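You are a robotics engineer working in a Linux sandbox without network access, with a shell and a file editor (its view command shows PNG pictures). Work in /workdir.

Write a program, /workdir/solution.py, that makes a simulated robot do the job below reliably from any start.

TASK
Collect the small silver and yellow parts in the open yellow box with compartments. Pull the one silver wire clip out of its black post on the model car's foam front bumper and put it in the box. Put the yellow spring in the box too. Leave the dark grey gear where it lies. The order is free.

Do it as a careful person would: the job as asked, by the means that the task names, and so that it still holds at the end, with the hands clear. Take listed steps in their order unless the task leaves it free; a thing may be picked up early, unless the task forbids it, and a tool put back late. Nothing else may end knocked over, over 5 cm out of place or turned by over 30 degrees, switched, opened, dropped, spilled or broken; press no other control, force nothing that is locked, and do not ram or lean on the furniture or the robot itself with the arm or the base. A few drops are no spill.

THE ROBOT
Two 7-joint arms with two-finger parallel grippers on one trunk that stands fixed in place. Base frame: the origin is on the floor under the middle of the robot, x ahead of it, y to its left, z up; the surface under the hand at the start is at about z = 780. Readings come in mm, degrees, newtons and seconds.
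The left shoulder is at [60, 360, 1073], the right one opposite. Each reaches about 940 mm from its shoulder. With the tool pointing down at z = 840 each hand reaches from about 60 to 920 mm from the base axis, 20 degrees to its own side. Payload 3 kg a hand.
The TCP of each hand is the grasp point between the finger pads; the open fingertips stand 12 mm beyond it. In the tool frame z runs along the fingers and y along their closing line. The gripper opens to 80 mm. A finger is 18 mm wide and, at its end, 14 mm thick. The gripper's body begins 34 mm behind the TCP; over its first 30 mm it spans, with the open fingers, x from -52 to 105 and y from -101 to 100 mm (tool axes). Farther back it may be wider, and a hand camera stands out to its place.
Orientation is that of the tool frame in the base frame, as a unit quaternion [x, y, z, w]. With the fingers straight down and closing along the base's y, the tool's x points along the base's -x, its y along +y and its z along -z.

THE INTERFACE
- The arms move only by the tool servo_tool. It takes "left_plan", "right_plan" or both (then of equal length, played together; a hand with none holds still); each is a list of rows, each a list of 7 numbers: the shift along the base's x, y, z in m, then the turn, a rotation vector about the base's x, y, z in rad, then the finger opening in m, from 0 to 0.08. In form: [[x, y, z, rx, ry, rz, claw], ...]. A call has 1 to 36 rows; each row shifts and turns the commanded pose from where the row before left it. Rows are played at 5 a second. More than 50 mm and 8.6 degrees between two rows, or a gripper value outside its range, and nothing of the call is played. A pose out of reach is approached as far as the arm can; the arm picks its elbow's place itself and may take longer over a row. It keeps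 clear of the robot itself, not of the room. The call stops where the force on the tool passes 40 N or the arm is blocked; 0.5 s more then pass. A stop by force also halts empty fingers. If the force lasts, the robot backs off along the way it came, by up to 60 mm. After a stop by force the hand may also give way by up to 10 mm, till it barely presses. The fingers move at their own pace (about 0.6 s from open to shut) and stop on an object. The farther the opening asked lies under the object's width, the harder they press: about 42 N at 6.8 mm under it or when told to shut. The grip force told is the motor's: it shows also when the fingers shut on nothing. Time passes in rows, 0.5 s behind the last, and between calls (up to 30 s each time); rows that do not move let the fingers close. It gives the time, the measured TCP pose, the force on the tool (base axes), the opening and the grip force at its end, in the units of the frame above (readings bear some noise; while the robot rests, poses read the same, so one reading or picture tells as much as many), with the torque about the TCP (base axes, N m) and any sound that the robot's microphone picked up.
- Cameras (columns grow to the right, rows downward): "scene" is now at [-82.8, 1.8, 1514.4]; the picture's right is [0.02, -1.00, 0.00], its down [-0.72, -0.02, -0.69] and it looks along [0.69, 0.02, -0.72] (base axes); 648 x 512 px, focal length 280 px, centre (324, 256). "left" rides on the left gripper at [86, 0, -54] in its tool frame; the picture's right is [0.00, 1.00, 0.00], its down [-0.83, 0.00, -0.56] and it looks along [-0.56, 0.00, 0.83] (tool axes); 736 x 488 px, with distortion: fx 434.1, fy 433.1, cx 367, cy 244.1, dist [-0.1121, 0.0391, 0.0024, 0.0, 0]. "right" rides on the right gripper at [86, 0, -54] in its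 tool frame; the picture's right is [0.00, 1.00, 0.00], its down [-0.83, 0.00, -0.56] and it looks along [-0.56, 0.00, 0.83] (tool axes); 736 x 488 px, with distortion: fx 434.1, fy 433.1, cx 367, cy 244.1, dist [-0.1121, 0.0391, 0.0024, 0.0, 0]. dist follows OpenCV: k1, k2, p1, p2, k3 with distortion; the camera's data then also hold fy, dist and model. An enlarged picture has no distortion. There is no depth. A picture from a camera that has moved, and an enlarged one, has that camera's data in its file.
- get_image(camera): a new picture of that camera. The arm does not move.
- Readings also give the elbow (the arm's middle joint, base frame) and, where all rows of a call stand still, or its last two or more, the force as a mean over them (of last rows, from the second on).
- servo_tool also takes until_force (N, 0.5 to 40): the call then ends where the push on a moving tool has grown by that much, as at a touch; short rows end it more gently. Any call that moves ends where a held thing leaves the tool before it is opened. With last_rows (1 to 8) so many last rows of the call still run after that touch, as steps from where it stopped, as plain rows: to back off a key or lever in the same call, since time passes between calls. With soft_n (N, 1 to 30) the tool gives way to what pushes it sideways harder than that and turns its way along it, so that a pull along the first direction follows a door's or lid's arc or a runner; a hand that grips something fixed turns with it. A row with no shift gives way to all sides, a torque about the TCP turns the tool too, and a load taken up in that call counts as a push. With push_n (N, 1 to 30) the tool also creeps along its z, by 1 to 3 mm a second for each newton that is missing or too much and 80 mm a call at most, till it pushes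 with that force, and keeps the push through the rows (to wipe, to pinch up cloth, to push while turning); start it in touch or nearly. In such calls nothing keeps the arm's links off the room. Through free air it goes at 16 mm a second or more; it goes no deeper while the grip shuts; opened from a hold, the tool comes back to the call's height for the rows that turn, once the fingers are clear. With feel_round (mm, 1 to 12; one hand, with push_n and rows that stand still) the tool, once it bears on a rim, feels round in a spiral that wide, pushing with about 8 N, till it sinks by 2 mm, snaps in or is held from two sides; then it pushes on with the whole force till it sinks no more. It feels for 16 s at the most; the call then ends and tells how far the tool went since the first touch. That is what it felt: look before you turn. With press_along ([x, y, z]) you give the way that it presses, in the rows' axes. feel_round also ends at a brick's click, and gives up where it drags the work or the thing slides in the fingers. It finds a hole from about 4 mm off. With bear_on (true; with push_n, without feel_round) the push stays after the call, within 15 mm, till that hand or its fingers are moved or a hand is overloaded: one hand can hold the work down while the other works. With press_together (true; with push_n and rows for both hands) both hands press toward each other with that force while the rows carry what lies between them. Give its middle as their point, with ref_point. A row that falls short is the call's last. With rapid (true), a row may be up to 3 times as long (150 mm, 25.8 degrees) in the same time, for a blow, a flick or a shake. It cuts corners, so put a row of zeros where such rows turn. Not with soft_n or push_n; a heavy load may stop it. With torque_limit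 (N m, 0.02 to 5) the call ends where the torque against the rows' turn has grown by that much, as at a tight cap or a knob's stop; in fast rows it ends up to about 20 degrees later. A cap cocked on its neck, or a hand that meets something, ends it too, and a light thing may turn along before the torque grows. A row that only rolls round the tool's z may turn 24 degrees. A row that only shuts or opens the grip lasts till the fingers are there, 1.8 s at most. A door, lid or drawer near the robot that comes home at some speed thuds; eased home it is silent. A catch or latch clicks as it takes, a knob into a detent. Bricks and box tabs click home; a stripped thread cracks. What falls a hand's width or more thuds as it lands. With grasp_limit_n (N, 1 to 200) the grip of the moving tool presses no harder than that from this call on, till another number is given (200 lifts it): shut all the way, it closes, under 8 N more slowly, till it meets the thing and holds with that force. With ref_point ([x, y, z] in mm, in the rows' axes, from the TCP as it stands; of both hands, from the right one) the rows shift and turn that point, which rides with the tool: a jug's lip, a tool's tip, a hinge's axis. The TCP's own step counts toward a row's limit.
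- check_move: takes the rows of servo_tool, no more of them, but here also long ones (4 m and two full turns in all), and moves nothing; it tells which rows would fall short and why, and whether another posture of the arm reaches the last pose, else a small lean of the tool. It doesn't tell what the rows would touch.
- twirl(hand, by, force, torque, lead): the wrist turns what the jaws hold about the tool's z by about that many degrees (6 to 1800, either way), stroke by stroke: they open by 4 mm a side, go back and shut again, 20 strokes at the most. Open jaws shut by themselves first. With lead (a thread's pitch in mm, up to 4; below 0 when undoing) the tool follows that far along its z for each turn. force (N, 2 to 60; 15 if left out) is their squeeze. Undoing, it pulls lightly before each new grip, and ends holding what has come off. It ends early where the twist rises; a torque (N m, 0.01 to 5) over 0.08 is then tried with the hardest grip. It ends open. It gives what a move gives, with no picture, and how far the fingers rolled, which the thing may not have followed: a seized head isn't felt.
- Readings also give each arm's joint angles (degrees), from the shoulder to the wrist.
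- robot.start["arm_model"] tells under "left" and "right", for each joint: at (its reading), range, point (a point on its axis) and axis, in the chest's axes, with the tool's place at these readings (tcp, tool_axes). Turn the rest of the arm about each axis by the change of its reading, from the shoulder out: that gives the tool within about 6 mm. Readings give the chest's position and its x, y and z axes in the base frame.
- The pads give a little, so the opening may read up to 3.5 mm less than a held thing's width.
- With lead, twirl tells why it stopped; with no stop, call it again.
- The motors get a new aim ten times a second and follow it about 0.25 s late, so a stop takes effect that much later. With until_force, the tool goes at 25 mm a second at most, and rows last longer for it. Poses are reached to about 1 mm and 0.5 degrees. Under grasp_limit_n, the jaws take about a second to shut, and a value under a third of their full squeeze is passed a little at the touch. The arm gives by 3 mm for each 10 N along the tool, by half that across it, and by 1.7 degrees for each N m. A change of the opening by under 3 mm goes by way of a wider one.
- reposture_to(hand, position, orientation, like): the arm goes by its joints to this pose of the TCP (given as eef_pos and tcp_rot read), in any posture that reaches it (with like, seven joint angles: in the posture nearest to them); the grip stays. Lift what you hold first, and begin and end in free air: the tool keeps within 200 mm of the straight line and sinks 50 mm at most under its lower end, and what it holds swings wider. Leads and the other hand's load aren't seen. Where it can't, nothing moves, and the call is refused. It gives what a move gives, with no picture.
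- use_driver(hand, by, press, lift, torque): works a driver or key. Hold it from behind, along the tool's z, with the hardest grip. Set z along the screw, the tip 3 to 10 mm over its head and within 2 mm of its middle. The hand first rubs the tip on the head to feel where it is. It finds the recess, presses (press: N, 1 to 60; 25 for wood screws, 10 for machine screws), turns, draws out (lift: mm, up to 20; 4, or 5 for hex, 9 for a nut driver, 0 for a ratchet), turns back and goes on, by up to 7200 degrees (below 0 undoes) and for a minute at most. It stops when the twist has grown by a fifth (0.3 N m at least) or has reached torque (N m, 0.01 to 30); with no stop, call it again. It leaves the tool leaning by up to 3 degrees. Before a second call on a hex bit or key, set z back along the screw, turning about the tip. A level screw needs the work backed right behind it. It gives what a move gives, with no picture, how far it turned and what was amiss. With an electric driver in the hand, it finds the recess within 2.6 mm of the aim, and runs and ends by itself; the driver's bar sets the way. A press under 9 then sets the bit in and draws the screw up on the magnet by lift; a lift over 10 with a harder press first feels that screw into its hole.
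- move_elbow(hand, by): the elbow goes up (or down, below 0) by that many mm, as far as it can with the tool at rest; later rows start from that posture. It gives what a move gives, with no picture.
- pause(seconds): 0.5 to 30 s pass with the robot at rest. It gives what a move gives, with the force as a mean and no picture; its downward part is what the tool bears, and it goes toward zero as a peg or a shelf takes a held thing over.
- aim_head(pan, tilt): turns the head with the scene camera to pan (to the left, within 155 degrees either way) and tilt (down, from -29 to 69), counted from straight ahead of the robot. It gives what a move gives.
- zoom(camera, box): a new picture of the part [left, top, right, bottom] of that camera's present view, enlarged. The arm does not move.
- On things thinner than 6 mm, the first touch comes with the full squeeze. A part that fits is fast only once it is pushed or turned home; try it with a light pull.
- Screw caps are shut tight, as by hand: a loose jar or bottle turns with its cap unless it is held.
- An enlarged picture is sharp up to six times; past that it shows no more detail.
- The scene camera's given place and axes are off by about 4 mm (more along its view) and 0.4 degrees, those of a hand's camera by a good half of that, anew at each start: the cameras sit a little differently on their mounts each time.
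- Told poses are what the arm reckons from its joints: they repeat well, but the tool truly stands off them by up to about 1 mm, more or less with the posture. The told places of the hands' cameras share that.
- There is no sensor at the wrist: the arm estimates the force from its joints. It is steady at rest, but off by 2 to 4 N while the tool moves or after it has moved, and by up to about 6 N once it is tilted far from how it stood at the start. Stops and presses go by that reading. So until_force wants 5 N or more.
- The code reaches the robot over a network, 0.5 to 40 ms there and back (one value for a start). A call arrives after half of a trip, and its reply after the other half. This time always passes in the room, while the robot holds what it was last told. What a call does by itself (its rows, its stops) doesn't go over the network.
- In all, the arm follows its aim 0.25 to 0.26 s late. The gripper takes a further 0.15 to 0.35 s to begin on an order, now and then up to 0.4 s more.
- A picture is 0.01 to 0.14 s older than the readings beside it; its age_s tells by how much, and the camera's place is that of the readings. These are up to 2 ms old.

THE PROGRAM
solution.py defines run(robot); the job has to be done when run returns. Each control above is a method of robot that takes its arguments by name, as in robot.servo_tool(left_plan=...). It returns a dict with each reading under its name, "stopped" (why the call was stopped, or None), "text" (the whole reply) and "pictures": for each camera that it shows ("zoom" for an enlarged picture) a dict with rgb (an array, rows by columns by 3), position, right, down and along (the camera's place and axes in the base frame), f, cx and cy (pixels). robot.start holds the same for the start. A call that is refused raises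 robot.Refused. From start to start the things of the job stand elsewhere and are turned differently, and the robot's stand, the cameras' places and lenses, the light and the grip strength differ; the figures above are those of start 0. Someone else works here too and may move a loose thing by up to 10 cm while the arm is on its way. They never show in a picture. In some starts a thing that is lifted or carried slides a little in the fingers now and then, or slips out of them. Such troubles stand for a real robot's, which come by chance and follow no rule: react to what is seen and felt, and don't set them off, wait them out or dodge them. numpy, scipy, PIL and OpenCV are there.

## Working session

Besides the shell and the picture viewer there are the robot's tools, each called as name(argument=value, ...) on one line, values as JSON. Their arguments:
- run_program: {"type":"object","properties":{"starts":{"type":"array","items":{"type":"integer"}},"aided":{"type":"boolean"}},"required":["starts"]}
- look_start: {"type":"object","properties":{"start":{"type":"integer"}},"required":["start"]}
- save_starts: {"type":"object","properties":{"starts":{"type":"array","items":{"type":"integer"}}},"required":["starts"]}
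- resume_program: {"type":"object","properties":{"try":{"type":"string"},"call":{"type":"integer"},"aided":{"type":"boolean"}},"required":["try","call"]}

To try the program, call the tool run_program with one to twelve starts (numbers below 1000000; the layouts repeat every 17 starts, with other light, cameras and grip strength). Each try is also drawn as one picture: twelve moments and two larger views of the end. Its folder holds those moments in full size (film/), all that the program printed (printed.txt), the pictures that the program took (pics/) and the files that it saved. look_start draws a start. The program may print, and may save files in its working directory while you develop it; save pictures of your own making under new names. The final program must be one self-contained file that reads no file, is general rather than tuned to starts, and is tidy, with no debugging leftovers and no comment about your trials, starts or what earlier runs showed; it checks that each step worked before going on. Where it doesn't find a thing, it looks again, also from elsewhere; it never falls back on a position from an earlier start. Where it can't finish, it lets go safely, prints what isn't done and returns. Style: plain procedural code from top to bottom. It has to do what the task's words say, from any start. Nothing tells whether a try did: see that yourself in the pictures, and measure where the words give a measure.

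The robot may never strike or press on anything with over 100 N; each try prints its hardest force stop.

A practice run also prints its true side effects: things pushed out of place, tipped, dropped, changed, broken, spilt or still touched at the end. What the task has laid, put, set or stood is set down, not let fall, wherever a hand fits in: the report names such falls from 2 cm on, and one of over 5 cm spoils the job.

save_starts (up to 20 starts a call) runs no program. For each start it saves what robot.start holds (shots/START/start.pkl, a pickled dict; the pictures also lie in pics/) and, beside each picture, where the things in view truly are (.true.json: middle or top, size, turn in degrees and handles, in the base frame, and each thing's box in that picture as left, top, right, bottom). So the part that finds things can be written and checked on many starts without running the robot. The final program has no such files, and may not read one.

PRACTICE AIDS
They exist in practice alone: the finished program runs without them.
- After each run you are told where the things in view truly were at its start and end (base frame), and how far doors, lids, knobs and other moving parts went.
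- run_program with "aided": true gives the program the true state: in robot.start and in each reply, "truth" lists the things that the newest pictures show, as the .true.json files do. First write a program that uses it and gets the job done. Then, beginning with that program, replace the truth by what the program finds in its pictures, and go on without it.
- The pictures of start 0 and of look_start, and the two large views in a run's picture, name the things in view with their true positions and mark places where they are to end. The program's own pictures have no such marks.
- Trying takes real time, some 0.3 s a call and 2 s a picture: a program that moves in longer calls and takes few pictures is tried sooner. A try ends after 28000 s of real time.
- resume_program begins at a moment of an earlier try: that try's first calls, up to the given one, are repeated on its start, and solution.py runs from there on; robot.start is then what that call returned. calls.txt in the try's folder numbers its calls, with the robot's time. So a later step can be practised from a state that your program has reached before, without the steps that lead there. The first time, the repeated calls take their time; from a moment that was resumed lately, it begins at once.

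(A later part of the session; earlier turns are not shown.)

```bash
cd /workdir && cat src/p4_find.py
```

```text
# ---------------------------------------------------------------- finding the car and its clip

def wheel_contrast(picture, light, hubs, yaw, white, black):
    """How evenly the rings of a white wheel stand out from the rings of its black tyre."""
    angles = np.radians(np.arange(0, 360, 20))
    spokes = turned(yaw).apply(np.c_[0 * angles, np.cos(angles), np.sin(angles)])
    hubs = np.c_[hubs, np.full(len(hubs), WHEEL_HEIGHT)][:, None]
    rings = [sample(light, project(picture, hubs + radius * spokes), 4) for radius in (*white, *black)]
    contrast = np.mean(rings[:len(white)], 0) - np.max(rings[len(white):], 0)
    return contrast.mean(1) - 0.5 * contrast.std(1)


def fit_wheel(picture, guess, yaw, reach):
    """The hub of a wheel that is within reach of a guess, or None."""
    scale = pixels_per_mm(picture, [*guess[:2], WHEEL_HEIGHT])
    soft, sharp = log_brightness(picture, 2 * scale), log_brightness(picture, max(0.6 * scale, 0.5))
    hub, score = grid_search(lambda hubs: wheel_contrast(picture, soft, hubs, yaw, (24, 33, 41), (50, 54)),
                             guess[:2], [(reach, 2)])
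    hub, _ = grid_search(lambda hubs: wheel_contrast(picture, sharp, hubs, yaw, (42.5,), (46.5,)), hub, [(5, 0.25)])
    return np.r_[hub, WHEEL_HEIGHT] if score > 0.4 else None


def find_car(picture):
    """The front hub and the yaw of the car, from the two wheels on its near side, or None."""
    light = log_brightness(picture, 1.0)
    places = np.stack(np.meshgrid(np.arange(450, 1000, 4.0), np.arange(-700, 700, 4.0), indexing="ij"), -1)
    scores = np.max([[wheel_contrast(picture, light, row, yaw, (24, 33, 41), (50, 54)) for row in places]
                     for yaw in (-25, 0, 25)], 0)
    peaks = (scores == ndimage.maximum_filter(scores, 15)) & (scores > 0.3)
    wheels = list(zip(places[peaks], scores[peaks]))
    pairs = [(front_score + rear_score, *front, *rear) for front, front_score in wheels for rear, rear_score in wheels
             if front[1] - rear[1] > WHEELBASE / 2 and abs(np.linalg.norm(front - rear) - WHEELBASE) < 20]
    if not pairs:
        return None
    front, rear = np.reshape(max(pairs)[1:], (2, 2))
    yaw = np.degrees(np.arctan2(rear[0] - front[0], front[1] - rear[1]))
    front, rear = fit_wheel(picture, front, yaw, 8), fit_wheel(picture, rear, yaw, 8)
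    if front is None or rear is None:
        return None
    return {"hub": front, "yaw": np.degrees(np.arctan2(rear[0] - front[0], front[1] - rear[1]))}


def along_line(points, count):
    """Points spread evenly along a broken line."""
    length = np.r_[0, np.cumsum(np.linalg.norm(np.diff(points, axis=0), axis=1))]
    return np.stack([np.interp(np.linspace(0, length[-1], count), length, axis) for axis in points.T], -1)


def wire_contrast(picture, wire, near):
    """A function that tells how much brighter than its two sides the wire is, for many places of it."""
    scale = pixels_per_mm(picture, near)
    light = log_brightness(picture, 0.2 * scale)
    tangent = np.gradient(project(picture, near + wire), axis=0)
    across = tangent[:, ::-1] * [scale, -scale] / np.linalg.norm(tangent, axis=1, keepdims=True)

    def contrast(places):
        pixels = project(picture, places[:, None] + wire)
        left, right, *middle = [sample(light, pixels + across * by, 4) for by in (-1.15, 1.15, -0.3, 0.3)]
        middle = np.mean(middle, 0)
        return (np.tanh(2 * (middle - left)) + np.tanh(2 * (middle - right))).mean(1) / 2

    return contrast


def fit_loop(pictures, guess, yaw, reach):
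    """The middle of the clip's loop, where its shape matches in all the pictures, or None."""
    shape = along_line(np.vstack([HALF_LOOP[:0:-1] * [1, -1, 1], HALF_LOOP]), 30)
    fits = []
    for roll in (0, -45, 45, -90, 90):
        wire = Rotation.from_euler("xz", [roll, yaw], degrees=True).apply(shape)
        views = [wire_contrast(picture, wire, guess) for picture in pictures]
        fits.append(grid_search(lambda places: np.mean([view(places) for view in views], 0),
                                guess, [(reach, 0.6), (1.2, 0.15)]))
    loop, score = max(fits, key=lambda fit: fit[1])
    return loop if score > 0.3 else None


def thin_lines(image, fine):
    """For each of eight directions, where a thin line runs that is brighter or darker than both its sides."""
    def moved(by):
        return cv2.warpAffine(image, np.c_[np.eye(2), by * fine], image.shape[1::-1], borderMode=cv2.BORDER_REPLICATE)

    brightness = cv2.blur(image.mean(2), (15, 15)) + 15
    lines = []
    for angle in np.radians(np.arange(0, 180, 22.5)):
        along, across = np.array([[np.sin(angle), np.cos(angle)], [np.cos(angle), -np.sin(angle)]])
        left, middle, right = [np.mean([moved(side * across + step * along) for step in (-1, 0, 1)], 0)
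                               for side in (-1.5, 0, 1.5)]
        stands_out = np.maximum(middle - np.maximum(left, right), np.minimum(left, right) - middle).max(2)
        lines.append(cv2.dilate(np.tanh(15 * np.maximum(stands_out / brightness - 0.03, 0)), disc(1)))
    return np.array(lines)


def match_clip(picture, middle, reach, allowed):
    """The likeliest poses of a lying clip within reach of a point and where allowed(places) is true."""
    fine, border = 2.5, 55
    places, image = from_above(picture, middle, reach + border / fine, fine)
    places = places[border:-border, border:-border]
    lines = thin_lines(image, fine)
    evidence = np.log(lines + 0.08)
    clutter = cv2.blur(lines.mean(0), (90, 90))[border:-border, border:-border] + ~allowed(places)
    lean = (middle - picture["position"])[:2] / (picture["position"][2] - middle[2])
    size, count = len(places), 48
    shape = np.vstack([along_line(CLIP_WIRE, count), CLIP_BLANKS])
    scores, rests = np.full((size, size), -1.0), np.zeros((size, size, 2))
    for (roll, tilt, high_at), yaw in product(CLIP_RESTS, range(0, 360, 6)):
        points = Rotation.from_euler("xyz", [roll, tilt, yaw], degrees=True).apply(shape)
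        points = points[:, :2] + (points[:, 2:] - points[:count, 2].min() + 0.6) * lean
        ways = np.round(np.arctan2(*np.gradient(points[:count], axis=0).T[::-1]) / (np.pi / 8)).astype(int) % 8
        cells = np.clip(np.round(points * fine).astype(int) + border, 0, 2 * border)
        wire = sum(evidence[way, i:i + size, j:j + size] for way, (i, j) in zip(ways, cells))
        stray = np.max([lines[round(yaw / 22.5) % 8, i:i + size, j:j + size] for i, j in cells[count:]], 0)
        score = np.exp(wire / count) - 0.3 * stray - clutter
        rests[score > scores] = yaw, high_at
        scores = np.maximum(scores, score)
    peaks = scores == ndimage.maximum_filter(scores, 2 * border)
    poses = [{"at": place, "yaw": yaw, "high_at": high_at, "match": score}
             for score, place, (yaw, high_at) in zip(scores[peaks], places[peaks], rests[peaks])]
    return sorted(poses, key=lambda pose: -pose["match"])


def find_lying_clip(picture, middle, reach, allowed):
    """The pose of the clip, where a likely place also matches it in the closest view, or None."""
    found = []
    for likely in match_clip(picture, middle, reach, allowed)[:3]:
        if likely["match"] > 0.4 and not any(pose["match"] > SURE for pose in found):
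            place = np.r_[likely["at"][:2], middle[2] if middle[2] > MAT else ground_at(likely["at"])]
            pose = match_clip(look(picture["camera"], corners(place, [24, 24, 3])), place, 8, allowed)[0]
            found.append({**pose, "match": max(pose["match"], (pose["match"] + likely["match"]) / 2)})
    return max((pose for pose in found if pose["match"] > 0.46), key=lambda pose: pose["match"], default=None)


def clip_on_bench(picture, middle, reach):
    """The pose of the clip, if it lies round a point of the bench, or of the bumper if the point is that high."""
    bumper, *others = [hull_mask(picture, project(picture, part)) for part in car_parts()]
    shown = bumper if middle[2] > MAT else 1 - np.max([bumper, *others], 0)
    return find_lying_clip(picture, middle, reach,
                           lambda places: (sample(shown, project(picture, places)) > 0) & (off_box(places) > 0))


def clip_in_box(picture, least_match):
    middle = np.r_[state["box"][:2], BOX_FLOOR]
    pose = find_lying_clip(picture, middle, 95, lambda places: off_box(places) == 0)
    return pose is not None and pose["match"] > least_match


# ---------------------------------------------------------------- finding the box and the spring

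def yellowness(picture):
    red, green, blue = cv2.GaussianBlur(picture["rgb"].astype(np.float32), (0, 0), 0.8).transpose(2, 0, 1)
    return (np.minimum(red, green) - blue) / (np.maximum(red, green) + 20)


def disc(radius):
    return cv2.getStructuringElement(cv2.MORPH_ELLIPSE, (2 * max(int(round(radius)), 1) + 1,) * 2)


def patches(mask):
    """The pixels of each connected patch of a mask, the largest first."""
    labels, _ = ndimage.label(mask, np.ones((3, 3)))
    found = ndimage.value_indices(labels, ignore_value=0).values()
    return sorted((np.c_[columns, rows] for rows, columns in found), key=len, reverse=True)


def hull_mask(picture, pixels):
    mask = np.zeros(picture["rgb"].shape[:2], np.uint8)
    hull = cv2.convexHull(np.clip(pixels, -5000, 5000).astype(np.float32))
    return cv2.fillConvexPoly(mask, np.round(hull * 8).astype(np.int32), 1, shift=3)


def fit_outline(picture, mask, shape, guesses, hidden=None):
    """Move shape(pose) till its outline lies on the mask's. Gives the pose and the share that matches."""
    scale = pixels_per_mm(picture, shape(guesses[0]).mean(0))
    distance = ndimage.distance_transform_edt(mask == 0) - ndimage.distance_transform_edt(mask)
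    distance[[0, 1, -2, -1]] = distance[:, [0, 1, -2, -1]] = np.nan
    if hidden is not None:
        distance[hidden] = np.nan
    tolerance = scale + 1.0

    def misses(pose):
        hull = cv2.convexHull(project(picture, shape(pose)).astype(np.float32))[:, 0]
        miss = sample(distance, along_line(np.vstack([hull, hull[:1]]), 120), np.nan)
        miss = miss[np.isfinite(miss)]
        if len(miss) < 45:
            return np.array([50.0])
        blurred_out = np.clip(np.median(miss), -2, 0)
        return (miss - blurred_out) / tolerance

    fits = []
    for guess in guesses:
        simplex = np.vstack([guess, guess + 4 * np.eye(len(guess))])
        fits.append(optimize.minimize(lambda pose: np.log1p((2 * misses(pose)) ** 2).mean(), guess,
                                      method="Nelder-Mead", options={"initial_simplex": simplex, "xatol": 0.05}))
    pose = min(fits, key=lambda fit: fit.fun).x
    return pose, np.mean(np.abs(misses(pose)) < 1)


def in_base(pose, points, height):
    """Points given in the axes of a thing that stands at (x, y, yaw), in the base frame."""
    points = np.asarray(points, float)
    cos, sin = np.cos(np.radians(pose[2])), np.sin(np.radians(pose[2]))
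    flat = pose[:2] + points @ np.array([[cos, sin], [-sin, cos]])
    return np.concatenate([flat, np.full_like(flat[..., :1], height)], -1)


def in_own_axes(pose, points):
    cos, sin = np.cos(np.radians(pose[2])), np.sin(np.radians(pose[2]))
    return (np.asarray(points)[..., :2] - pose[:2]) @ np.array([[cos, -sin], [sin, cos]])


def box_shape(box):
    angles = np.radians(np.arange(7.5, 360, 15))
    ring = np.c_[np.cos(angles), np.sin(angles)]
    rim, foot = (np.sign(ring) * (BOX_HALF - inset - 8) + 8 * ring for inset in (0, 3.5))
    return np.vstack([in_base(box, rim, BOX_RIM - 0.5), in_base(box, foot, BENCH)])


def divider_edges(picture, box):
    """How sharply the tops of the short dividers show where a box so placed has them."""
    light = log_brightness(picture, 0.3 * pixels_per_mm(picture, [*box[:2], BOX_RIM]))
    tops = np.array([along_line(ends, 20)[3:-3] for ends in DIVIDERS[1:]])
    band = tops[..., None, :] + np.outer(np.linspace(-2.2, 2.2, 9), [1, 0])
    return np.ptp(sample(light, project(picture, in_base(box, band, BOX_RIM - 1))), axis=-1).mean()


def find_box(picture, guess=None):
    """The box's x, y and yaw, or None. With a guess, a part of the box in view is enough."""
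    scale = scale_at_middle(picture, BENCH)
    mask = cv2.morphologyEx((yellowness(picture) > 0.3).astype(np.uint8), cv2.MORPH_OPEN, disc(2.5 * scale))
    for pixels in patches(mask)[:3]:
        solid = np.zeros_like(mask)
        solid[pixels[:, 1], pixels[:, 0]] = 1
        solid = ndimage.binary_fill_holes(cv2.morphologyEx(solid, cv2.MORPH_CLOSE, disc(4 * scale)))
        flat = on_level(picture, pixels[::7], (BENCH + BOX_RIM) / 2)[:, :2]
        middle, sides, angle = cv2.minAreaRect(flat.astype(np.float32))
        if not 80 < max(sides) < 280:
            continue
        guesses = [np.r_[middle, angle + turn] for turn in (0, 90)] if guess is None else [guess]
        box, match = fit_outline(picture, solid, box_shape, guesses)
        if match > (0.6 if guess is None else 0.45):
            ways = [box, box + [0, 0, 180]] if guess is None else [box]
            return max(ways, key=lambda way: divider_edges(picture, way))
    return None


def spring_shape(pose, ground):
    """Points round the two ends of a spring that stands at (x, y) or lies at (x, y, yaw)."""
    angles = np.radians(np.arange(0, 360, 15))
    ends = np.array([[SPRING_RADIUS * np.cos(angle), SPRING_RADIUS * np.sin(angle), end * (SPRING_LENGTH / 2 - 0.5)]
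                     for angle in angles for end in (-1, 1)])
    if len(pose) == 2:
        return ends + [*pose, ground + SPRING_LENGTH / 2]
    return turned(pose[2]).apply(ends[:, ::-1]) + [*pose[:2], ground + SPRING_RADIUS]


def fit_springs(picture, mask, ground, hidden=None):
    """Each patch of a mask near the arms that has a spring's size, as (how its outline matches, pose), best first."""
    closed = cv2.morphologyEx(mask.astype(np.uint8), cv2.MORPH_CLOSE, disc(2.5 * scale_at_middle(picture, ground)))
    found = []
    near = [pixels for pixels in patches(closed) if spare_reach(on_level(picture, pixels.mean(0), ground)) > -100]
    for pixels in near[:12]:
        solid = hull_mask(picture, pixels)
        middle = on_level(picture, np.argwhere(solid).mean(0)[::-1], ground + 17)
        if not 250 < solid.sum() / pixels_per_mm(picture, middle) ** 2 < 2000:
            continue
        fits = [fit_outline(picture, solid, lambda pose: spring_shape(pose, ground), guesses, hidden)
                for guesses in ([middle[:2]], [np.r_[middle[:2], yaw] for yaw in (0, 60, 120)])]
        pose, match = max(fits, key=lambda fit: fit[1] + 0.05 * (len(fit[0]) == 2))
        found.append((match, pose))
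    return sorted(found, key=lambda fit: -fit[0])


def springs_outside_box(picture):
    scale = scale_at_middle(picture, BENCH)
    box = hull_mask(picture, project(picture, box_shape(state["box"])))
    mask = yellowness(picture) > np.interp(scale, (0.6, 2.0), (0.08, 0.22))
    mask &= cv2.dilate(box, disc(3 * scale + 1)) == 0
    return fit_springs(picture, mask, BENCH, cv2.dilate(box, disc(4 * scale + 3)) > 0)


def spring_on_bench(picture, middle, reach, least_match=0.72):
    """The pose of the spring, if it stands or lies outside the box within reach of a point."""
    for match, pose in springs_outside_box(picture):
        if match > least_match and np.abs(pose[:2] - middle[:2]).max() < reach:
            yaw = pose[2] if len(pose) == 3 else None
            return {"at": np.r_[pose[:2], ground_at(pose)], "yaw": yaw, "high_at": 0, "match": match}
    return None


def spring_in_box(picture):
    """Whether the box holds a patch as wide as the spring that is redder than its own yellow."""
    places, image = from_above(picture, np.r_[state["box"][:2], BOX_RIM], 105, 1.0)
    red, green, blue = np.log(image + 10).transpose(2, 0, 1)
    redness, depth = red - green, green - blue
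    inside = (np.abs(in_own_axes(state["box"], places)) < BOX_HALF - 4).all(-1) & (depth > 0.3)
    usual = np.polyval(np.polyfit(depth[inside], redness[inside], 1), depth)
    redder = (inside & (redness > usual + 0.05)).astype(np.float32)
    window = disc(SPRING_RADIUS).astype(np.float32)
    return cv2.filter2D(redder, -1, window / window.sum()).max() > 0.25


def other_things(picture, middle):
    """Points of what else lies round a point and stands out from the bluish ground, but is not yellow."""
    places, image = from_above(picture, np.r_[middle[:2], BENCH + 10], 110, 1.0)
    red, green, blue = np.log(image + 10).transpose(2, 0, 1)
    light, warmth = image.mean(2), np.maximum(red, green) - blue
    dark = light < 0.6 * cv2.morphologyEx(light, cv2.MORPH_CLOSE, disc(22))
    bright = (light > 1.6 * cv2.morphologyEx(light, cv2.MORPH_OPEN, disc(26))) & (off_mat(places) < -8)
    yellow = cv2.dilate((np.minimum(red, green) > blue + 0.3).astype(np.uint8), disc(5))
    mask = (((dark | bright) & (warmth > -0.25)) | (warmth > 0.1)) & (yellow == 0)
    mask = cv2.morphologyEx(mask.astype(np.uint8), cv2.MORPH_CLOSE, disc(3))
    for part in car_parts():
        mask[sample(cv2.dilate(hull_mask(picture, project(picture, part)), disc(12)), project(picture, places)) > 0] = 0
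    mask = cv2.dilate(cv2.erode(mask, disc(7)), disc(9))
    points = places[::3, ::3][mask[::3, ::3] > 0]
    return np.vstack([points - 4 * UP, points + 8 * UP])
```

```bash
cd /workdir && sed -n 1,330p src/p5_task.py
```

```text
# ---------------------------------------------------------------- keeping clear

def off_rectangle(points, low, high):
    return np.linalg.norm(np.maximum(np.maximum(low - points, points - high), 0), axis=-1)


def off_box(points):
    if state["box"] is None:
        return np.full(np.shape(points)[:-1], np.inf)
    return off_rectangle(in_own_axes(state["box"], points), -BOX_HALF, BOX_HALF)


def car_parts():
    """Points all over the car's convex parts: the bumper first, then the post, the near wheels and the chassis."""
    if state["car"] is None:
        return []
    ring = turned(np.arange(0, 360, 5)[:, None]).apply([1, 0, 0])
    curve = turned(np.arange(0, 181, 1.5)[:, None]).apply([1, 0, 0])
    bumper = [[146, 78, z] + curve * [148, 62, 0] for z in (-20, -12, -5)]
    bumper += [np.array([[x, y, -20] for x in range(20, 280, 10) for y in range(65, 110, 10)])]
    post = [[90, 83, z] + 16 * ring[::6] for z in range(10, 80, 8)]
    sections = [(-8, 20), (-8, 40), (-8, 55)] + [(x, 63) for x in range(-4, 55, 8)]
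    wheel = np.vstack([[x, 0, 0] + radius * ring[:, ::-1] for x, radius in sections])
    sides = along_line(np.array([[290, 62, 0], [60, 62, 0], [35, -70, 0], [35, -400, 0]]), 70)
    chassis = [sides + z * UP for z in range(-30, 130, 12)]
    parts = [np.vstack(bumper), np.vstack(post), wheel, wheel - [0, WHEELBASE, 0], np.vstack(chassis)]
    return [state["car"]["hub"] + turned(state["car"]["yaw"]).apply(part) for part in parts]


def car_points():
    return np.vstack([np.empty((0, 3)), *car_parts()])


def obstacles():
    """Points on the car and on the walls of the box, as far as these have been found."""
    parts = [car_points()]
    if state["box"] is not None:
        rim = along_line(BOX_HALF * [[1, 1], [1, -1], [-1, -1], [-1, 1], [1, 1]], 190)
        parts += [in_base(state["box"], rim, BOX_RIM - below) for below in (0, 12, 24)]
    return np.vstack(parts)


def off_mat(points):
    """How far points are outside the thin mat that the car stands on; below zero on it."""
    if state["car"] is None:
        return np.full(np.shape(points)[:-1], np.inf)
    flat = in_own_axes([*state["car"]["hub"][:2], state["car"]["yaw"]], points)
    return np.maximum(MAT_CORNERS[0] - flat, flat - MAT_CORNERS[1]).max(-1)


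def ground_at(point):
    return MAT if off_mat(point) < 0 else BENCH


def off_points(point, points):
    return np.linalg.norm(points[:, :2] - point[:2], axis=1).min(initial=np.inf)


def clearance(points, position, yaw, pitch, opening):
    """How near to any of the points a hand so placed comes, its fingers at any opening up to the given one."""
    local = tool(yaw, pitch).inv().apply(points[np.abs(points - position).max(1) < 260] - position)
    local[:, 1] = np.abs(local[:, 1])
    boxes = np.vstack([HAND_BOXES, FINGER_BOXES + [[0, 0, 0], [0, opening / 2, 0]]])
    return min(off_rectangle(local, low, high).min(initial=np.inf) for low, high in boxes)


def way_is_clear(points, start, end, yaw, pitch, opening):
    stations = np.linspace(start, end, int(np.linalg.norm(end - start) / 12) + 2)
    return all(clearance(points, station, yaw, pitch, opening) > 2 for station in stations)


def patch_of(x_from, x_to, half_width):
    """Points that cover a rectangle in the tool's x and y."""
    xs = np.linspace(x_from, x_to, int((x_to - x_from) / 3) + 2)
    ys = np.linspace(-half_width, half_width, int(half_width / 1.5) + 2)
    return np.array([[x, y, 0.0] for x in xs for y in ys])


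def travel(hand, position, yaw, pitch=0.0, step=45.0):
    """Up, across and down to a pose: low over the open bench, high where the car is in the way."""
    way = np.linspace([*tool_pose(hand)[0], *tool_angles(hand)], [*position, yaw, pitch], 20)
    way[:, 2] = np.maximum(way[:, 2], CARRY_HEIGHT)
    points = obstacles()
    low = state["car"] is not None and all(clearance(points, at[:3], at[3], at[4], 80) > 15 for at in way)
    lowest = CARRY_HEIGHT if low else HIGH_OVER_CAR
    if not rise(hand, lowest, step):
        return False
    if position[2] < lowest - 3 and not move(hand, np.r_[position[:2], lowest], yaw, pitch, step):
        return False
    return move(hand, position, yaw, pitch, step)


def ways_by_room(position, length, points):
    """Level shifts of a given length, first those that lead to room, well on the bench and well within reach."""
    def room(at):
        return min(off_points(at, points), off_box(at), at[0] - 300, spare_reach(at))

    def merit(way):
        uneven = np.abs(off_mat(position + way) - np.array([0, SEAM])).min() < 22
        return room(position + 0.3 * way) + room(position + way) - 60 * uneven

    return sorted(turned(np.arange(0, 360, 22.5)[:, None]).apply([length, 0, 0]), key=merit, reverse=True)


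# ---------------------------------------------------------------- looking about

def search_scene(finder):
    """Ask a finder in the head camera's view of the bench, then in its views to either side."""
    park(state["working"])
    for pan, middle in ((0, 0), (25, 400), (-25, -400)):
        if state["pan"] != pan:
            aim_head(pan)
        found = finder(look("scene", corners([530, middle, BENCH + 40], [290, 480, 40])))
        if found is not None:
            return found
    return None


def look_down(hand, target, half):
    """A picture of a place from as nearly above it as the arm can get, or from aside if the car overhangs it."""
    yaw = bearing(hand, target)
    overhung = target[2] <= MAT and off_points(target, car_points()) < 10
    for pitch, slant in ((10, 45),) if overhung else ((-28, 2), (-15, 8), (0, 22), (10, 40)):
        position = view_position(hand, target, yaw, pitch, 300, slant)
        position[2] = max(position[2], HIGH_OVER_CAR)
        if in_reach(hand, (position, yaw, pitch)):
            break
    travel(hand, position, yaw, pitch)
    return look(hand, corners(target + 15 * UP, [half, half, 15]))


def look_into_box(aside=0.0):
    """Find the box anew and look down into it, from above it or from aside. Gives the picture, or None."""
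    for attempt in range(4):
        box = state["box"] if attempt == 0 and state["box"] is not None else search_scene(find_box)
        if box is None:
            continue
        hand = state["holder"] or take_hand(box)
        target = in_base(box, [aside, aside], BOX_FLOOR)
        picture = look_down(work_with(hand), target, 105 + abs(aside))
        seen = find_box(picture)
        if seen is not None and np.linalg.norm(seen[:2] - box[:2]) < 25:
            state["box"], state["filled"] = seen, things_on_floor(picture, seen)
            return picture
    return None


def seen_in_box(shows):
    for aside in (0.0, 25.0):
        picture = look_into_box(aside)
        if picture is not None and shows(picture):
            return True
    return False


def search_bench(finder, near, places=()):
    """Look over the bench with a hand's camera, place by place outward from a point. Gives a pose, or None."""
    steps = np.arange(-480, 481, 160)
    grid = [np.array([x, y, BENCH]) for x in np.unique(np.clip(near[0] + steps, 330, 820)) for y in near[1] + steps]
    car = car_points()
    before_car = [place for place in grid if not (car[np.abs(car[:, 1] - place[1]) < 10, 0] < place[0] - 60).any()]
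    round_box = in_base(state["box"], (BOX_HALF + 40) * [[1, 0], [0, 1], [-1, 0], [0, -1]], BENCH)
    places = [place for place in (*places, *before_car, *round_box) if abs(place[1]) < 600]
    best = None
    for place in sorted(places, key=lambda place: np.linalg.norm(place[:2] - near[:2]))[:22]:
        pose = finder(look_down(take_hand(place), place, 110), place, 100)
        if pose is not None and (best is None or pose["match"] > best["match"]):
            best = pose
            if best["match"] > SURE:
                break
    return best


# ---------------------------------------------------------------- setting a part down in the box

FLOOR_GRID = np.stack(np.meshgrid(np.arange(-80, 80.1, 0.5), np.arange(-64, 64.1, 0.5), indexing="ij"), -1)


def wall_room(points):
    """How far points in the box's axes are from its walls and dividers."""
    room = (BOX_HALF - 5.5 - np.abs(points)).min(-1)
    for low, high in DIVIDERS:
        room = np.minimum(room, off_rectangle(points, low, high) - 1)
    return room


def floor_in_view(picture, box):
    """Which points of the box's floor no wall hides."""
    eye = in_own_axes(box, picture["position"])
    pixels = project(picture, in_base(box, FLOOR_GRID, BOX_FLOOR))
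    seen = sample(np.ones(picture["rgb"].shape[:2]), pixels) > 0.99
    for height in np.arange(0, BOX_RIM - BOX_FLOOR + 0.6, 2.0):
        points = FLOOR_GRID + (eye - FLOOR_GRID) * height / (picture["position"][2] - BOX_FLOOR)
        seen &= wall_room(points) > 0.8
    return seen


def things_on_floor(picture, box):
    """Where the floor of the box shows anything but its own yellow."""
    pixels = project(picture, in_base(box, FLOOR_GRID, BOX_FLOOR + 2))
    seen = floor_in_view(picture, box)
    odd = np.zeros_like(seen)
    for image, step in ((yellowness(picture), 0.13), (log_brightness(picture, 0.8), 0.22)):
        floor = sample(image, pixels).astype(np.float32)
        floor[~seen] = ndimage.maximum_filter(np.where(seen, floor, -9), 17)[~seen]
        odd |= cv2.morphologyEx(floor, cv2.MORPH_BLACKHAT, disc(9)) > step
    things = np.zeros_like(seen)
    for patch in patches(odd & seen & (wall_room(FLOOR_GRID) > 3)):
        things[patch[:, 1], patch[:, 0]] = len(patch) >= 16
    return things


def plan_spot(hand, load):
    """The lowest release for which load and fingers have room in the box, as (position, yaw), or None."""
    box = state["box"]
    car = car_points()
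    walls = wall_room(FLOOR_GRID)
    things = 0.5 * ndimage.distance_transform_edt(~state["filled"])
    spots = FLOOR_GRID[::3, ::3][walls[::3, ::3] > 8]
    half = load["release"] / 2 + 14
    overhang = np.maximum(box[0] - 30 - in_base(box, spots, 0)[:, 0], 0)    # the box may jut out over the edge

    def room(field, points, turn):
        cells = (spots[:, None] + tool(turn).apply(points)[:, :2] - FLOOR_GRID[0, 0]) / 0.5
        return ndimage.map_coordinates(field, [cells[..., 0], cells[..., 1]], order=1, cval=-9).min(1)

    for fall, margin in ((0, 3), (7, 2.5), (13, 2), (25, 1)):
        tips = load["tips"] + fall
        depth = BOX_RIM - BOX_FLOOR - tips
        options = []
        for turn in (0, 90, 180, 270):
            clear, free = room(walls, load["outline"], turn), room(things, load["outline"], turn)
            if depth > -2:
                clear = np.minimum(clear, room(walls, patch_of(-10, 10, half + 0.75 * max(depth - 18, 0)), turn))
            if tips < 8:
                free = np.minimum(free, room(things, patch_of(-9, 9, half), turn))
            merit = np.minimum(clear, 8) + np.minimum(free, 8) / 2 - overhang / 10
            merit[(clear < margin) | ((free < margin) & (fall == 0))] = -np.inf
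            position = in_base(box, spots[merit.argmax()], BOX_FLOOR + tips + FINGERTIP)
            yaw = reachable_yaw(hand, position, box[2] + turn)
            twist = abs(yaw - bearing(hand, position) + 30 * SIDE[hand])
            if np.isfinite(merit.max()) and twist < 125 and clearance(car, position, yaw, 0, 80) > 10:
                options.append((merit.max() - twist / 60, position, yaw))
        for _, position, yaw in sorted(options, key=lambda option: -option[0]):
            if in_reach(hand, (np.r_[position[:2], CARRY_HEIGHT], yaw, 0), (position, yaw, 0)):
                return position, yaw
    return None


def let_go(hand, opening):
    set_fingers(hand, opening)
    rise(hand, CARRY_HEIGHT, 15)


def set_aside(hand, load):
    """Set what the hand holds down on a free part of the bench, within reach of both hands."""
    middle = np.array([440.0, 0.0, BENCH])
    points = np.vstack([obstacles(), other_things(look_down(hand, middle, 160), middle)])
    place = middle + ways_by_room(middle, 70 if off_box(middle) > 30 else 150, points)[0]
    yaw = bearing(hand, place)
    if travel(hand, place + (load["tips"] + FINGERTIP + 35) * UP, yaw):
        move(hand, place + (load["tips"] + FINGERTIP) * UP, yaw, step=4, until_force=6)
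    let_go(hand, load["release"])


def lower_into_box(hand, load):
    """Carry the load to a free place in the box and open the fingers there. Tells whether it did."""
    plan = plan_spot(hand, load)
    if plan is None or not travel(hand, np.r_[plan[0][:2], CARRY_HEIGHT], plan[1], step=35):
        return False
    (position, yaw), box = plan, state["box"]
    seen = find_box(look(hand, corners([*box[:2], BOX_RIM], [110, 110, 15])), box)
    if seen is None or np.abs(seen - box).max() > 5 or not holds(hand, load):
        return False
    position = in_base((box + seen) / 2, in_own_axes(box, position), position[2])
    if move(hand, position + 36 * UP, yaw, step=20):
        move(hand, position, yaw, step=4, until_force=6)
    if holds(hand, load) and tool_pose(hand)[0][2] < position[2] + 12:
        let_go(hand, load["release"])
        return True
    rise(hand, CARRY_HEIGHT, 15)
    return False


def put_in_box(hand, load):
    """Tells whether the part was let go in the box; if not, it has slipped out or is set aside for another go."""
    state["holder"], lowered = hand, False
    for attempt in range(4):
        state["last_seen"] = tool_pose(hand)[0]
        if not holds(hand, load) or (attempt > 0 and look_into_box() is None):
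            break
        lowered = lower_into_box(hand, load)
    if holds(hand, load):
        set_aside(hand, load)
    elif state["opening"][hand] == 0:
        set_fingers(hand, load["release"])
    state["holder"] = None
    return lowered


# ---------------------------------------------------------------- picking a part up from the bench

def mat_overlap(middle, yaw, opening):
    """How far open fingers reach into a small margin round the mat."""
    feet = in_base([*middle[:2], yaw], corners([0, 0, 0], [9, opening / 2 + 14, 0])[:, :2], MAT)
    return np.clip(2 - off_mat(feet).min(), 0, 6)


def possible_grasps(hand, part, pose):
    """The ways to get a part between the pads, the best first. Only a square one is fit to carry it by."""
    standing = pose["yaw"] is None
    axis = bearing(hand, pose["at"]) if standing else pose["yaw"]
    tips = 31 if standing else part["tips"]
    pitches = (0, 22, -48) if tips == 0 else (0, 18)
    # A finger that stands on the mat passes over a flat part beside it.
    beside_mat = tips == 0 and off_mat(in_base([*pose["at"][:2], axis], [part["grip_at"], 0], MAT)) > -2
    grasps = []
    for turn, pitch, ahead, aside, spare in product(range(0, 360, 15), pitches, (0, 4, -4, 6, -6, 8, -8, 12, -12),
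                                                    (0, 14, -14, 26, -26), (14, 8)):
        cos, sin = (1, 0) if standing else np.abs([np.cos(np.radians(turn)), np.sin(np.radians(turn))])
        extent = part["catch"][1] if standing else np.dot(part["catch"], [cos, sin])
        opening = np.dot(part["size"], [sin, cos]) + spare + 2 * abs(aside)
        if opening > 80 or abs(ahead) > extent / 2 - (2 if pitch else -2):
            continue
        yaw = reachable_yaw(hand, pose["at"], axis + turn)
        square = sin < 0.01 and pitch == aside == 0 and abs(ahead) <= 8
        along = ahead + (pose["high_at"] if pitch else part["grip_at"]) * np.cos(np.radians(turn))
        middle = in_base([*pose["at"][:2], yaw], [along, aside], pose["at"][2] + tips)
```

```bash
cd /workdir && sed -n 331,650p src/p5_task.py
```

```text
        cost = abs(yaw - bearing(hand, pose["at"])) + 10 * abs(ahead) + 8 * abs(aside) + 5 * abs(pitch) - 5 * spare
        cost += 400 * (not square) + 200 * sin + 300 * state["tried"].count((turn, pitch))
        cost += 300 * mat_overlap(middle, yaw, opening) if beside_mat else 0
        grasps.append((cost, turn, yaw, pitch, middle, opening, square))
    for _, turn, yaw, pitch, middle, opening, square in sorted(grasps, key=lambda grasp: grasp[0]):
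        lowest = tool(yaw, pitch).apply([8 * np.sign(pitch), 0, FINGERTIP])
        yield {"position": middle - lowest, "yaw": yaw, "pitch": pitch, "opening": opening, "square": square,
               "kind": (turn, pitch), "tips": tips}


def plan_grasp(hand, part, pose, others):
    """The best grasp for which the hand has room, with its ways in and out, or None."""
    points = np.vstack([obstacles(), others])
    points = points[np.abs(points - pose["at"]).max(1) < 330]
    ways = ways_by_room(pose["at"], 80, points)[:7]
    out_of_reach = []
    for grasp in possible_grasps(hand, part, pose):
        position, posture = grasp["position"], (grasp["yaw"], grasp["pitch"], grasp["opening"])
        if out_of_reach.count(grasp["kind"]) > 2 or clearance(points, position, *posture) <= 2:
            continue
        way_out = next((way for way in ways if way_is_clear(points, position, position + way, *posture)), None)
        if way_out is None and not grasp["square"]:
            continue
        slide_in = not grasp["square"] and grasp["tips"] == 0
        for lead in [np.zeros(3)] + ([way_out + 9 * UP] if slide_in else []):
            foot, top = position + lead, np.r_[(position + lead)[:2], HIGH_OVER_CAR]
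            if not way_is_clear(points, foot, top, *posture) or not way_is_clear(points, foot, position, *posture):
                continue
            if in_reach(hand, *[(at, *posture[:2]) for at in (top, foot, position)]):
                return {**grasp, "lead": lead, "way_out": way_out}
            out_of_reach.append(grasp["kind"])
    return None


def nudge_box(hand, point):
    """Slide the box a little away from a point that is too close to its wall for the fingers."""
    box = state["box"]
    local = in_own_axes(box, point)
    axis = np.argmax(np.abs(local) - BOX_HALF)
    outward = np.sign(local) * np.eye(2)[axis]
    start, end = (in_base(box, outward * (BOX_HALF + by), BENCH + 16 + FINGERTIP) for by in (22, -11))
    ahead = bearing(hand, start)
    yaw = ahead + (box[2] + 90 * axis - ahead + 90) % 180 - 90
    if clearance(car_points(), start, yaw, 0, 20) < 10:
        return
    state["nudges"] += 1
    set_fingers(hand, 20)
    if travel(hand, start + 40 * UP, yaw) and move(hand, start, yaw, step=4, until_force=5):
        move(hand, end, yaw, step=3, until_force=8)
        move(hand, start, yaw, step=10)
    rise(hand, CARRY_HEIGHT, 15)
    look_into_box()


def come_over(hand, part, pose, finder):
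    """Bring the open fingers over a part, looking again at each stage. Gives its pose and the grasp, or None."""
    others = other_things(look_down(hand, pose["at"], 110), pose["at"])
    grasp = plan_grasp(hand, part, pose, others)
    if grasp is None and off_box(pose["at"]) < 25 and state["nudges"] < 2:
        nudge_box(hand, pose["at"])
    for height in (150, 80, 80):
        if grasp is None or not grasp["square"]:
            break
        before = grasp
        set_fingers(hand, grasp["opening"] + 6)
        if not travel(hand, np.r_[grasp["position"][:2], pose["at"][2] + height], grasp["yaw"]):
            return None
        picture = look(hand, corners(pose["at"] + 20 * UP, [height * 0.6, height * 0.6, 25]))
        pose = finder(picture, pose["at"], height * 0.4)
        grasp = pose and plan_grasp(hand, part, pose, others)
        if (height < 100 and grasp and np.linalg.norm(grasp["position"] - before["position"]) < 6
                and abs(grasp["yaw"] - before["yaw"]) < 20):
            break
    return grasp and (pose, grasp)


def close_on(hand, part, grasp):
    """Feel the way down to a grasp and shut the fingers there, unless they meet something on the way."""
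    position, lead, angles = grasp["position"], grasp["lead"], (grasp["yaw"], grasp["pitch"])
    set_fingers(hand, grasp["opening"])
    above = position + lead + max(50 - grasp["tips"], 20) * UP
    near = np.linalg.norm((tool_pose(hand)[0] - above)[:2]) < 15 and grasp["square"]
    if not (move(hand, above, *angles, step=15) if near else travel(hand, above, *angles)):
        return
    if lead.any() and not all(move(hand, at, *angles, 4, until_force=6) for at in (position + lead, position + 9 * UP)):
        return
    if move(hand, position + 4 * UP, *angles, 4, until_force=5):
        move(hand, position - 4 * UP * (grasp["tips"] == 0), *angles, 1, until_force=5)
    if tool_pose(hand)[0][2] < position[2] + 5:
        set_fingers(hand, 0, grasp_limit_n=part["squeeze"])


def still_there(hand, pose, finder):
    seen = finder(look(hand, corners(pose["at"], [50, 50, 5])), pose["at"], 30)
    return seen is not None and seen["match"] > SURE


def pick_up(hand, part, pose, finder):
    """Lift a part, or else move it to where there is room for that. Gives the hand's load, or None."""
    state["last_seen"] = pose["at"]
    found = come_over(hand, part, pose, finder)
    if found is None:
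        return None
    pose, grasp = found
    state["tried"].append(grasp["kind"])
    close_on(hand, part, grasp)
    if grasp["square"] and holds(hand, part):
        rise(hand, max(CARRY_HEIGHT, pose["at"][2] + 60), 20)
        if holds(hand, part) and (gap(hand) > 2 or not still_there(hand, pose, finder)):
            state["tried"].clear()
            length, width = part["size"]
            middle = tool(grasp["yaw"]).inv().apply(pose["at"] - grasp["position"])[0]
            extent = width if pose["yaw"] is None else length
            return {"outline": patch_of(middle - extent / 2, middle + extent / 2, width / 2), "held": part["held"],
                    "tips": max(grasp["tips"], 2), "release": width + (12 if pose["yaw"] is None else 6)}
    elif not grasp["square"] and (state["opening"][hand] == 0 or grasp["lead"].any()):
        end = grasp["position"] + grasp["way_out"]
        for at in (tool_pose(hand)[0] + 4 * UP, end + 4 * UP, end + (ground_at(end) - pose["at"][2] + 2) * UP):
            move(hand, at, grasp["yaw"], grasp["pitch"], 5, until_force=7)
        state["last_seen"] = (state["last_seen"] + end) / 2
    let_go(hand, min(max(gap(hand) + 10, 20), 80))
    return None


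# ---------------------------------------------------------------- the clip

def locate_clip(hand):
    """Find the clip on its post from several sides. Gives the middle of its loop, or None."""
    car = state["car"]
    yaw, axes = car["yaw"], turned(car["yaw"])
    view = view_position(hand, car["hub"] + axes.apply([0, 30, 0]), yaw, CLIP_PITCH, 280, 50)
    if not travel(hand, view, yaw, CLIP_PITCH):
        return None
    hub = fit_wheel(look(hand, corners(car["hub"], [30, 90, 80])), car["hub"], yaw, 40)
    if hub is None:
        return None
    car["hub"] = hub
    guess = hub + axes.apply(LOOP_FROM_HUB - [6, 0, 0])
    grasp = guess - tool(yaw, CLIP_PITCH).apply(CLIP_GRIP)
    set_fingers(hand, 24)
    pictures = []
    for offset in ([-15, -60, 75], [-15, 60, 75], [-6, 0, 36]):
        if not move(hand, grasp + axes.apply(offset), yaw, CLIP_PITCH) and state["now"]["stopped"]:
            return None
        pictures.append(look(hand, corners(guess, [18, 12, 10])))
    return fit_loop(pictures, guess, yaw, (13, 7, 5))


def pull_clip(hand, loop):
    """Pinch the loop from both sides and draw the clip out along its leg. Tells whether it came out."""
    yaw = state["car"]["yaw"]
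    axes, grip = turned(yaw), tool(yaw, CLIP_PITCH)
    grasp = loop - grip.apply(CLIP_GRIP)
    back = grip.apply([0, 0, -32])
    going = move(hand, grasp + back, yaw, CLIP_PITCH) and move(hand, grasp, yaw, CLIP_PITCH, 5, until_force=8)
    if going:
        set_fingers(hand, 0, grasp_limit_n=LOOP["squeeze"])
    at_rest = push(hand)
    for out in (8.5, 17, 25.5, 34):
        going = going and holds(hand, LOOP)
        if going and gap(hand) < 6.5:   # the loop has rolled flat between the pads
            set_fingers(hand, 0, grasp_limit_n=40)
        going = going and (move(hand, grasp - axes.apply([out, 0, 0]), yaw, CLIP_PITCH, 3) or slipped())
        going = going and np.linalg.norm(push(hand) - at_rest) < 8
    if going and holds(hand, LOOP):
        for by, step in (([-55, 105, 5], 20), ([-110, 0, -45], 30)):
            going = going and shift(hand, axes.apply(by), step)
        return True
    set_fingers(hand, 20)
    shift(hand, 2 * back, 10)
    return False


def clip_from_post():
    """Take the clip off the car. Gives the left hand's load, or None."""
    hand = work_with("left")
    for attempt in range(4):
        if attempt > 0:
            state["car"] = search_scene(find_car) or state["car"]
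        loop = locate_clip(work_with(hand))
        if loop is not None and pull_clip(hand, loop):
            return {"outline": patch_of(-31, 0, 6), "held": LOOP["held"], "tips": 2, "release": 15}
        if loop is None and attempt > 0:
            break
    return None


def clip_from_finger(holder, load):
    """Pull the clip off with the other hand, if it has stayed wedged in a pad. Gives that hand's load, or None."""
    hand = OTHER[work_with(holder)]
    side = 1 if load["outline"][:, 0].mean() > 0 else -1    # where it sticks out, along the tool's x
    yaw = 60.0 * SIDE[holder]
    facing = (yaw, -45.0) if side > 0 else (yaw - 180 * SIDE[holder], 45.0)
    place = np.array([440.0, 0.0, BENCH + 160])
    grasp = place + tool(*facing).apply([23 * side, 0, 10])
    clear = grasp + tool(yaw, 45).apply([0, 0, -50])
    set_fingers(holder, 10)
    set_fingers(hand, 36)
    if travel(holder, place, *facing) and travel(hand, clear, yaw, 45):
        for _ in range(10):             # a pull that slides off still draws it out a little
            if move(hand, grasp, yaw, 45, 5, until_force=5):
                set_fingers(hand, 0, grasp_limit_n=200)
            caught = holds(hand, LOOP)
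            move(hand, clear, yaw, 45, 3)
            if holds(hand, LOOP):
                work_with(hand)
                return {"outline": patch_of(-6, 6, 6), "held": LOOP["held"], "tips": 20, "release": 15}
            set_fingers(hand, 36)
            if not caught:
                break
            state["last_seen"] = place
    park(hand)
    park(holder)
    return None


def collect_clip():
    if state["car"] is None:
        return False
    state["last_seen"], state["tried"], doubts = state["car"]["hub"] + [0, 100, 0], [], 0
    hand, load = "left", clip_from_post()
    for _ in range(12):
        if load is not None:
            lowered = put_in_box(hand, load)
            if seen_in_box(lambda picture: clip_in_box(picture, LIKELY if lowered else SURE)):
                return True
            load = clip_from_finger(hand, load) if lowered else None
            if load is not None:
                hand = OTHER[hand]
                continue
        bumper = (state["car"]["hub"] + turned(state["car"]["yaw"]).apply([50, 90, 0]))[:2]
        pose = search_bench(clip_on_bench, state["last_seen"], [np.r_[bumper, BUMPER_TOP], np.r_[bumper, MAT]])
        if pose is None or pose["match"] < LIKELY:
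            doubts += 1
            if seen_in_box(lambda picture: clip_in_box(picture, LIKELY)):
                return True
        if doubts > 3:
            break
        if pose is None or (pose["match"] < LIKELY and doubts == 2):
            hand, load = "left", clip_from_post()
        else:
            hand = take_hand(pose["at"], state["box"])
            load = pick_up(hand, CLIP, pose, clip_on_bench)
    return False


# ---------------------------------------------------------------- the spring

def spring_from_head(picture):
    box, state["box"] = state["box"], find_box(picture)
    if state["box"] is None:
        state["box"] = box
    found = None
    for _, pose in springs_outside_box(picture)[:5]:
        if found is None:
            found = spring_on_bench(look("scene", corners([*pose[:2], BENCH + 20], 40)), pose, 25, 0.85)
    if np.linalg.norm(state["box"][:2] - box[:2]) < 25:
        state["box"] = box
    return found


def collect_spring():
    near, searches, state["tried"] = state["box"], 0, []
    for _ in range(10):
        pose = search_scene(spring_from_head)
        if pose is None:
            if seen_in_box(spring_in_box):
                return True
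            searches += 1
            pose = search_bench(spring_on_bench, near) if searches < 3 else None
        if pose is not None:
            hand = take_hand(pose["at"], state["box"])
            load = pick_up(hand, SPRING, pose, spring_on_bench)
            if load is not None and put_in_box(hand, load) and seen_in_box(spring_in_box):
                return True
            near = state["last_seen"]
        elif searches >= 3:
            break
    return False


# ---------------------------------------------------------------- the job

def get_ready(robot):
    state.update(robot=robot, now=robot.start, mount={}, mount_error={}, yaw={}, opening={},
                 car=None, box=None, pan=None, working=None, holder=None, nudges=0)
    for hand in SIDE:
        state["yaw"][hand], state["opening"][hand] = 0.0, 80.0
        calibrated = calibrate(hand, robot.start["pictures"][hand])
        park(hand)
        if not calibrated:
            calibrate(hand, robot.get_image(camera=hand)["pictures"][hand])


def withdraw():
    """Set down what a hand still holds and take the hands clear of the work."""
    for hand in SIDE:
        if state["opening"][hand] == 0:
            set_aside(work_with(hand), {"tips": 2, "release": min(gap(hand) + 10, 80)})
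    park(state["working"])


def run(robot):
    to_do = {"wire clip": collect_clip, "yellow spring": collect_spring}
    try:
        get_ready(robot)
        state["car"] = search_scene(find_car)
        if look_into_box() is None:
            print("The parts box was not found.")
        else:
            to_do = {name: collect for name, collect in to_do.items() if not collect()}
    except robot.Refused as refusal:
        print("The robot refused a call:", refusal)
    withdraw()
    for name in to_do:
        print(f"Not done: the {name} was not seen in the box.")
```

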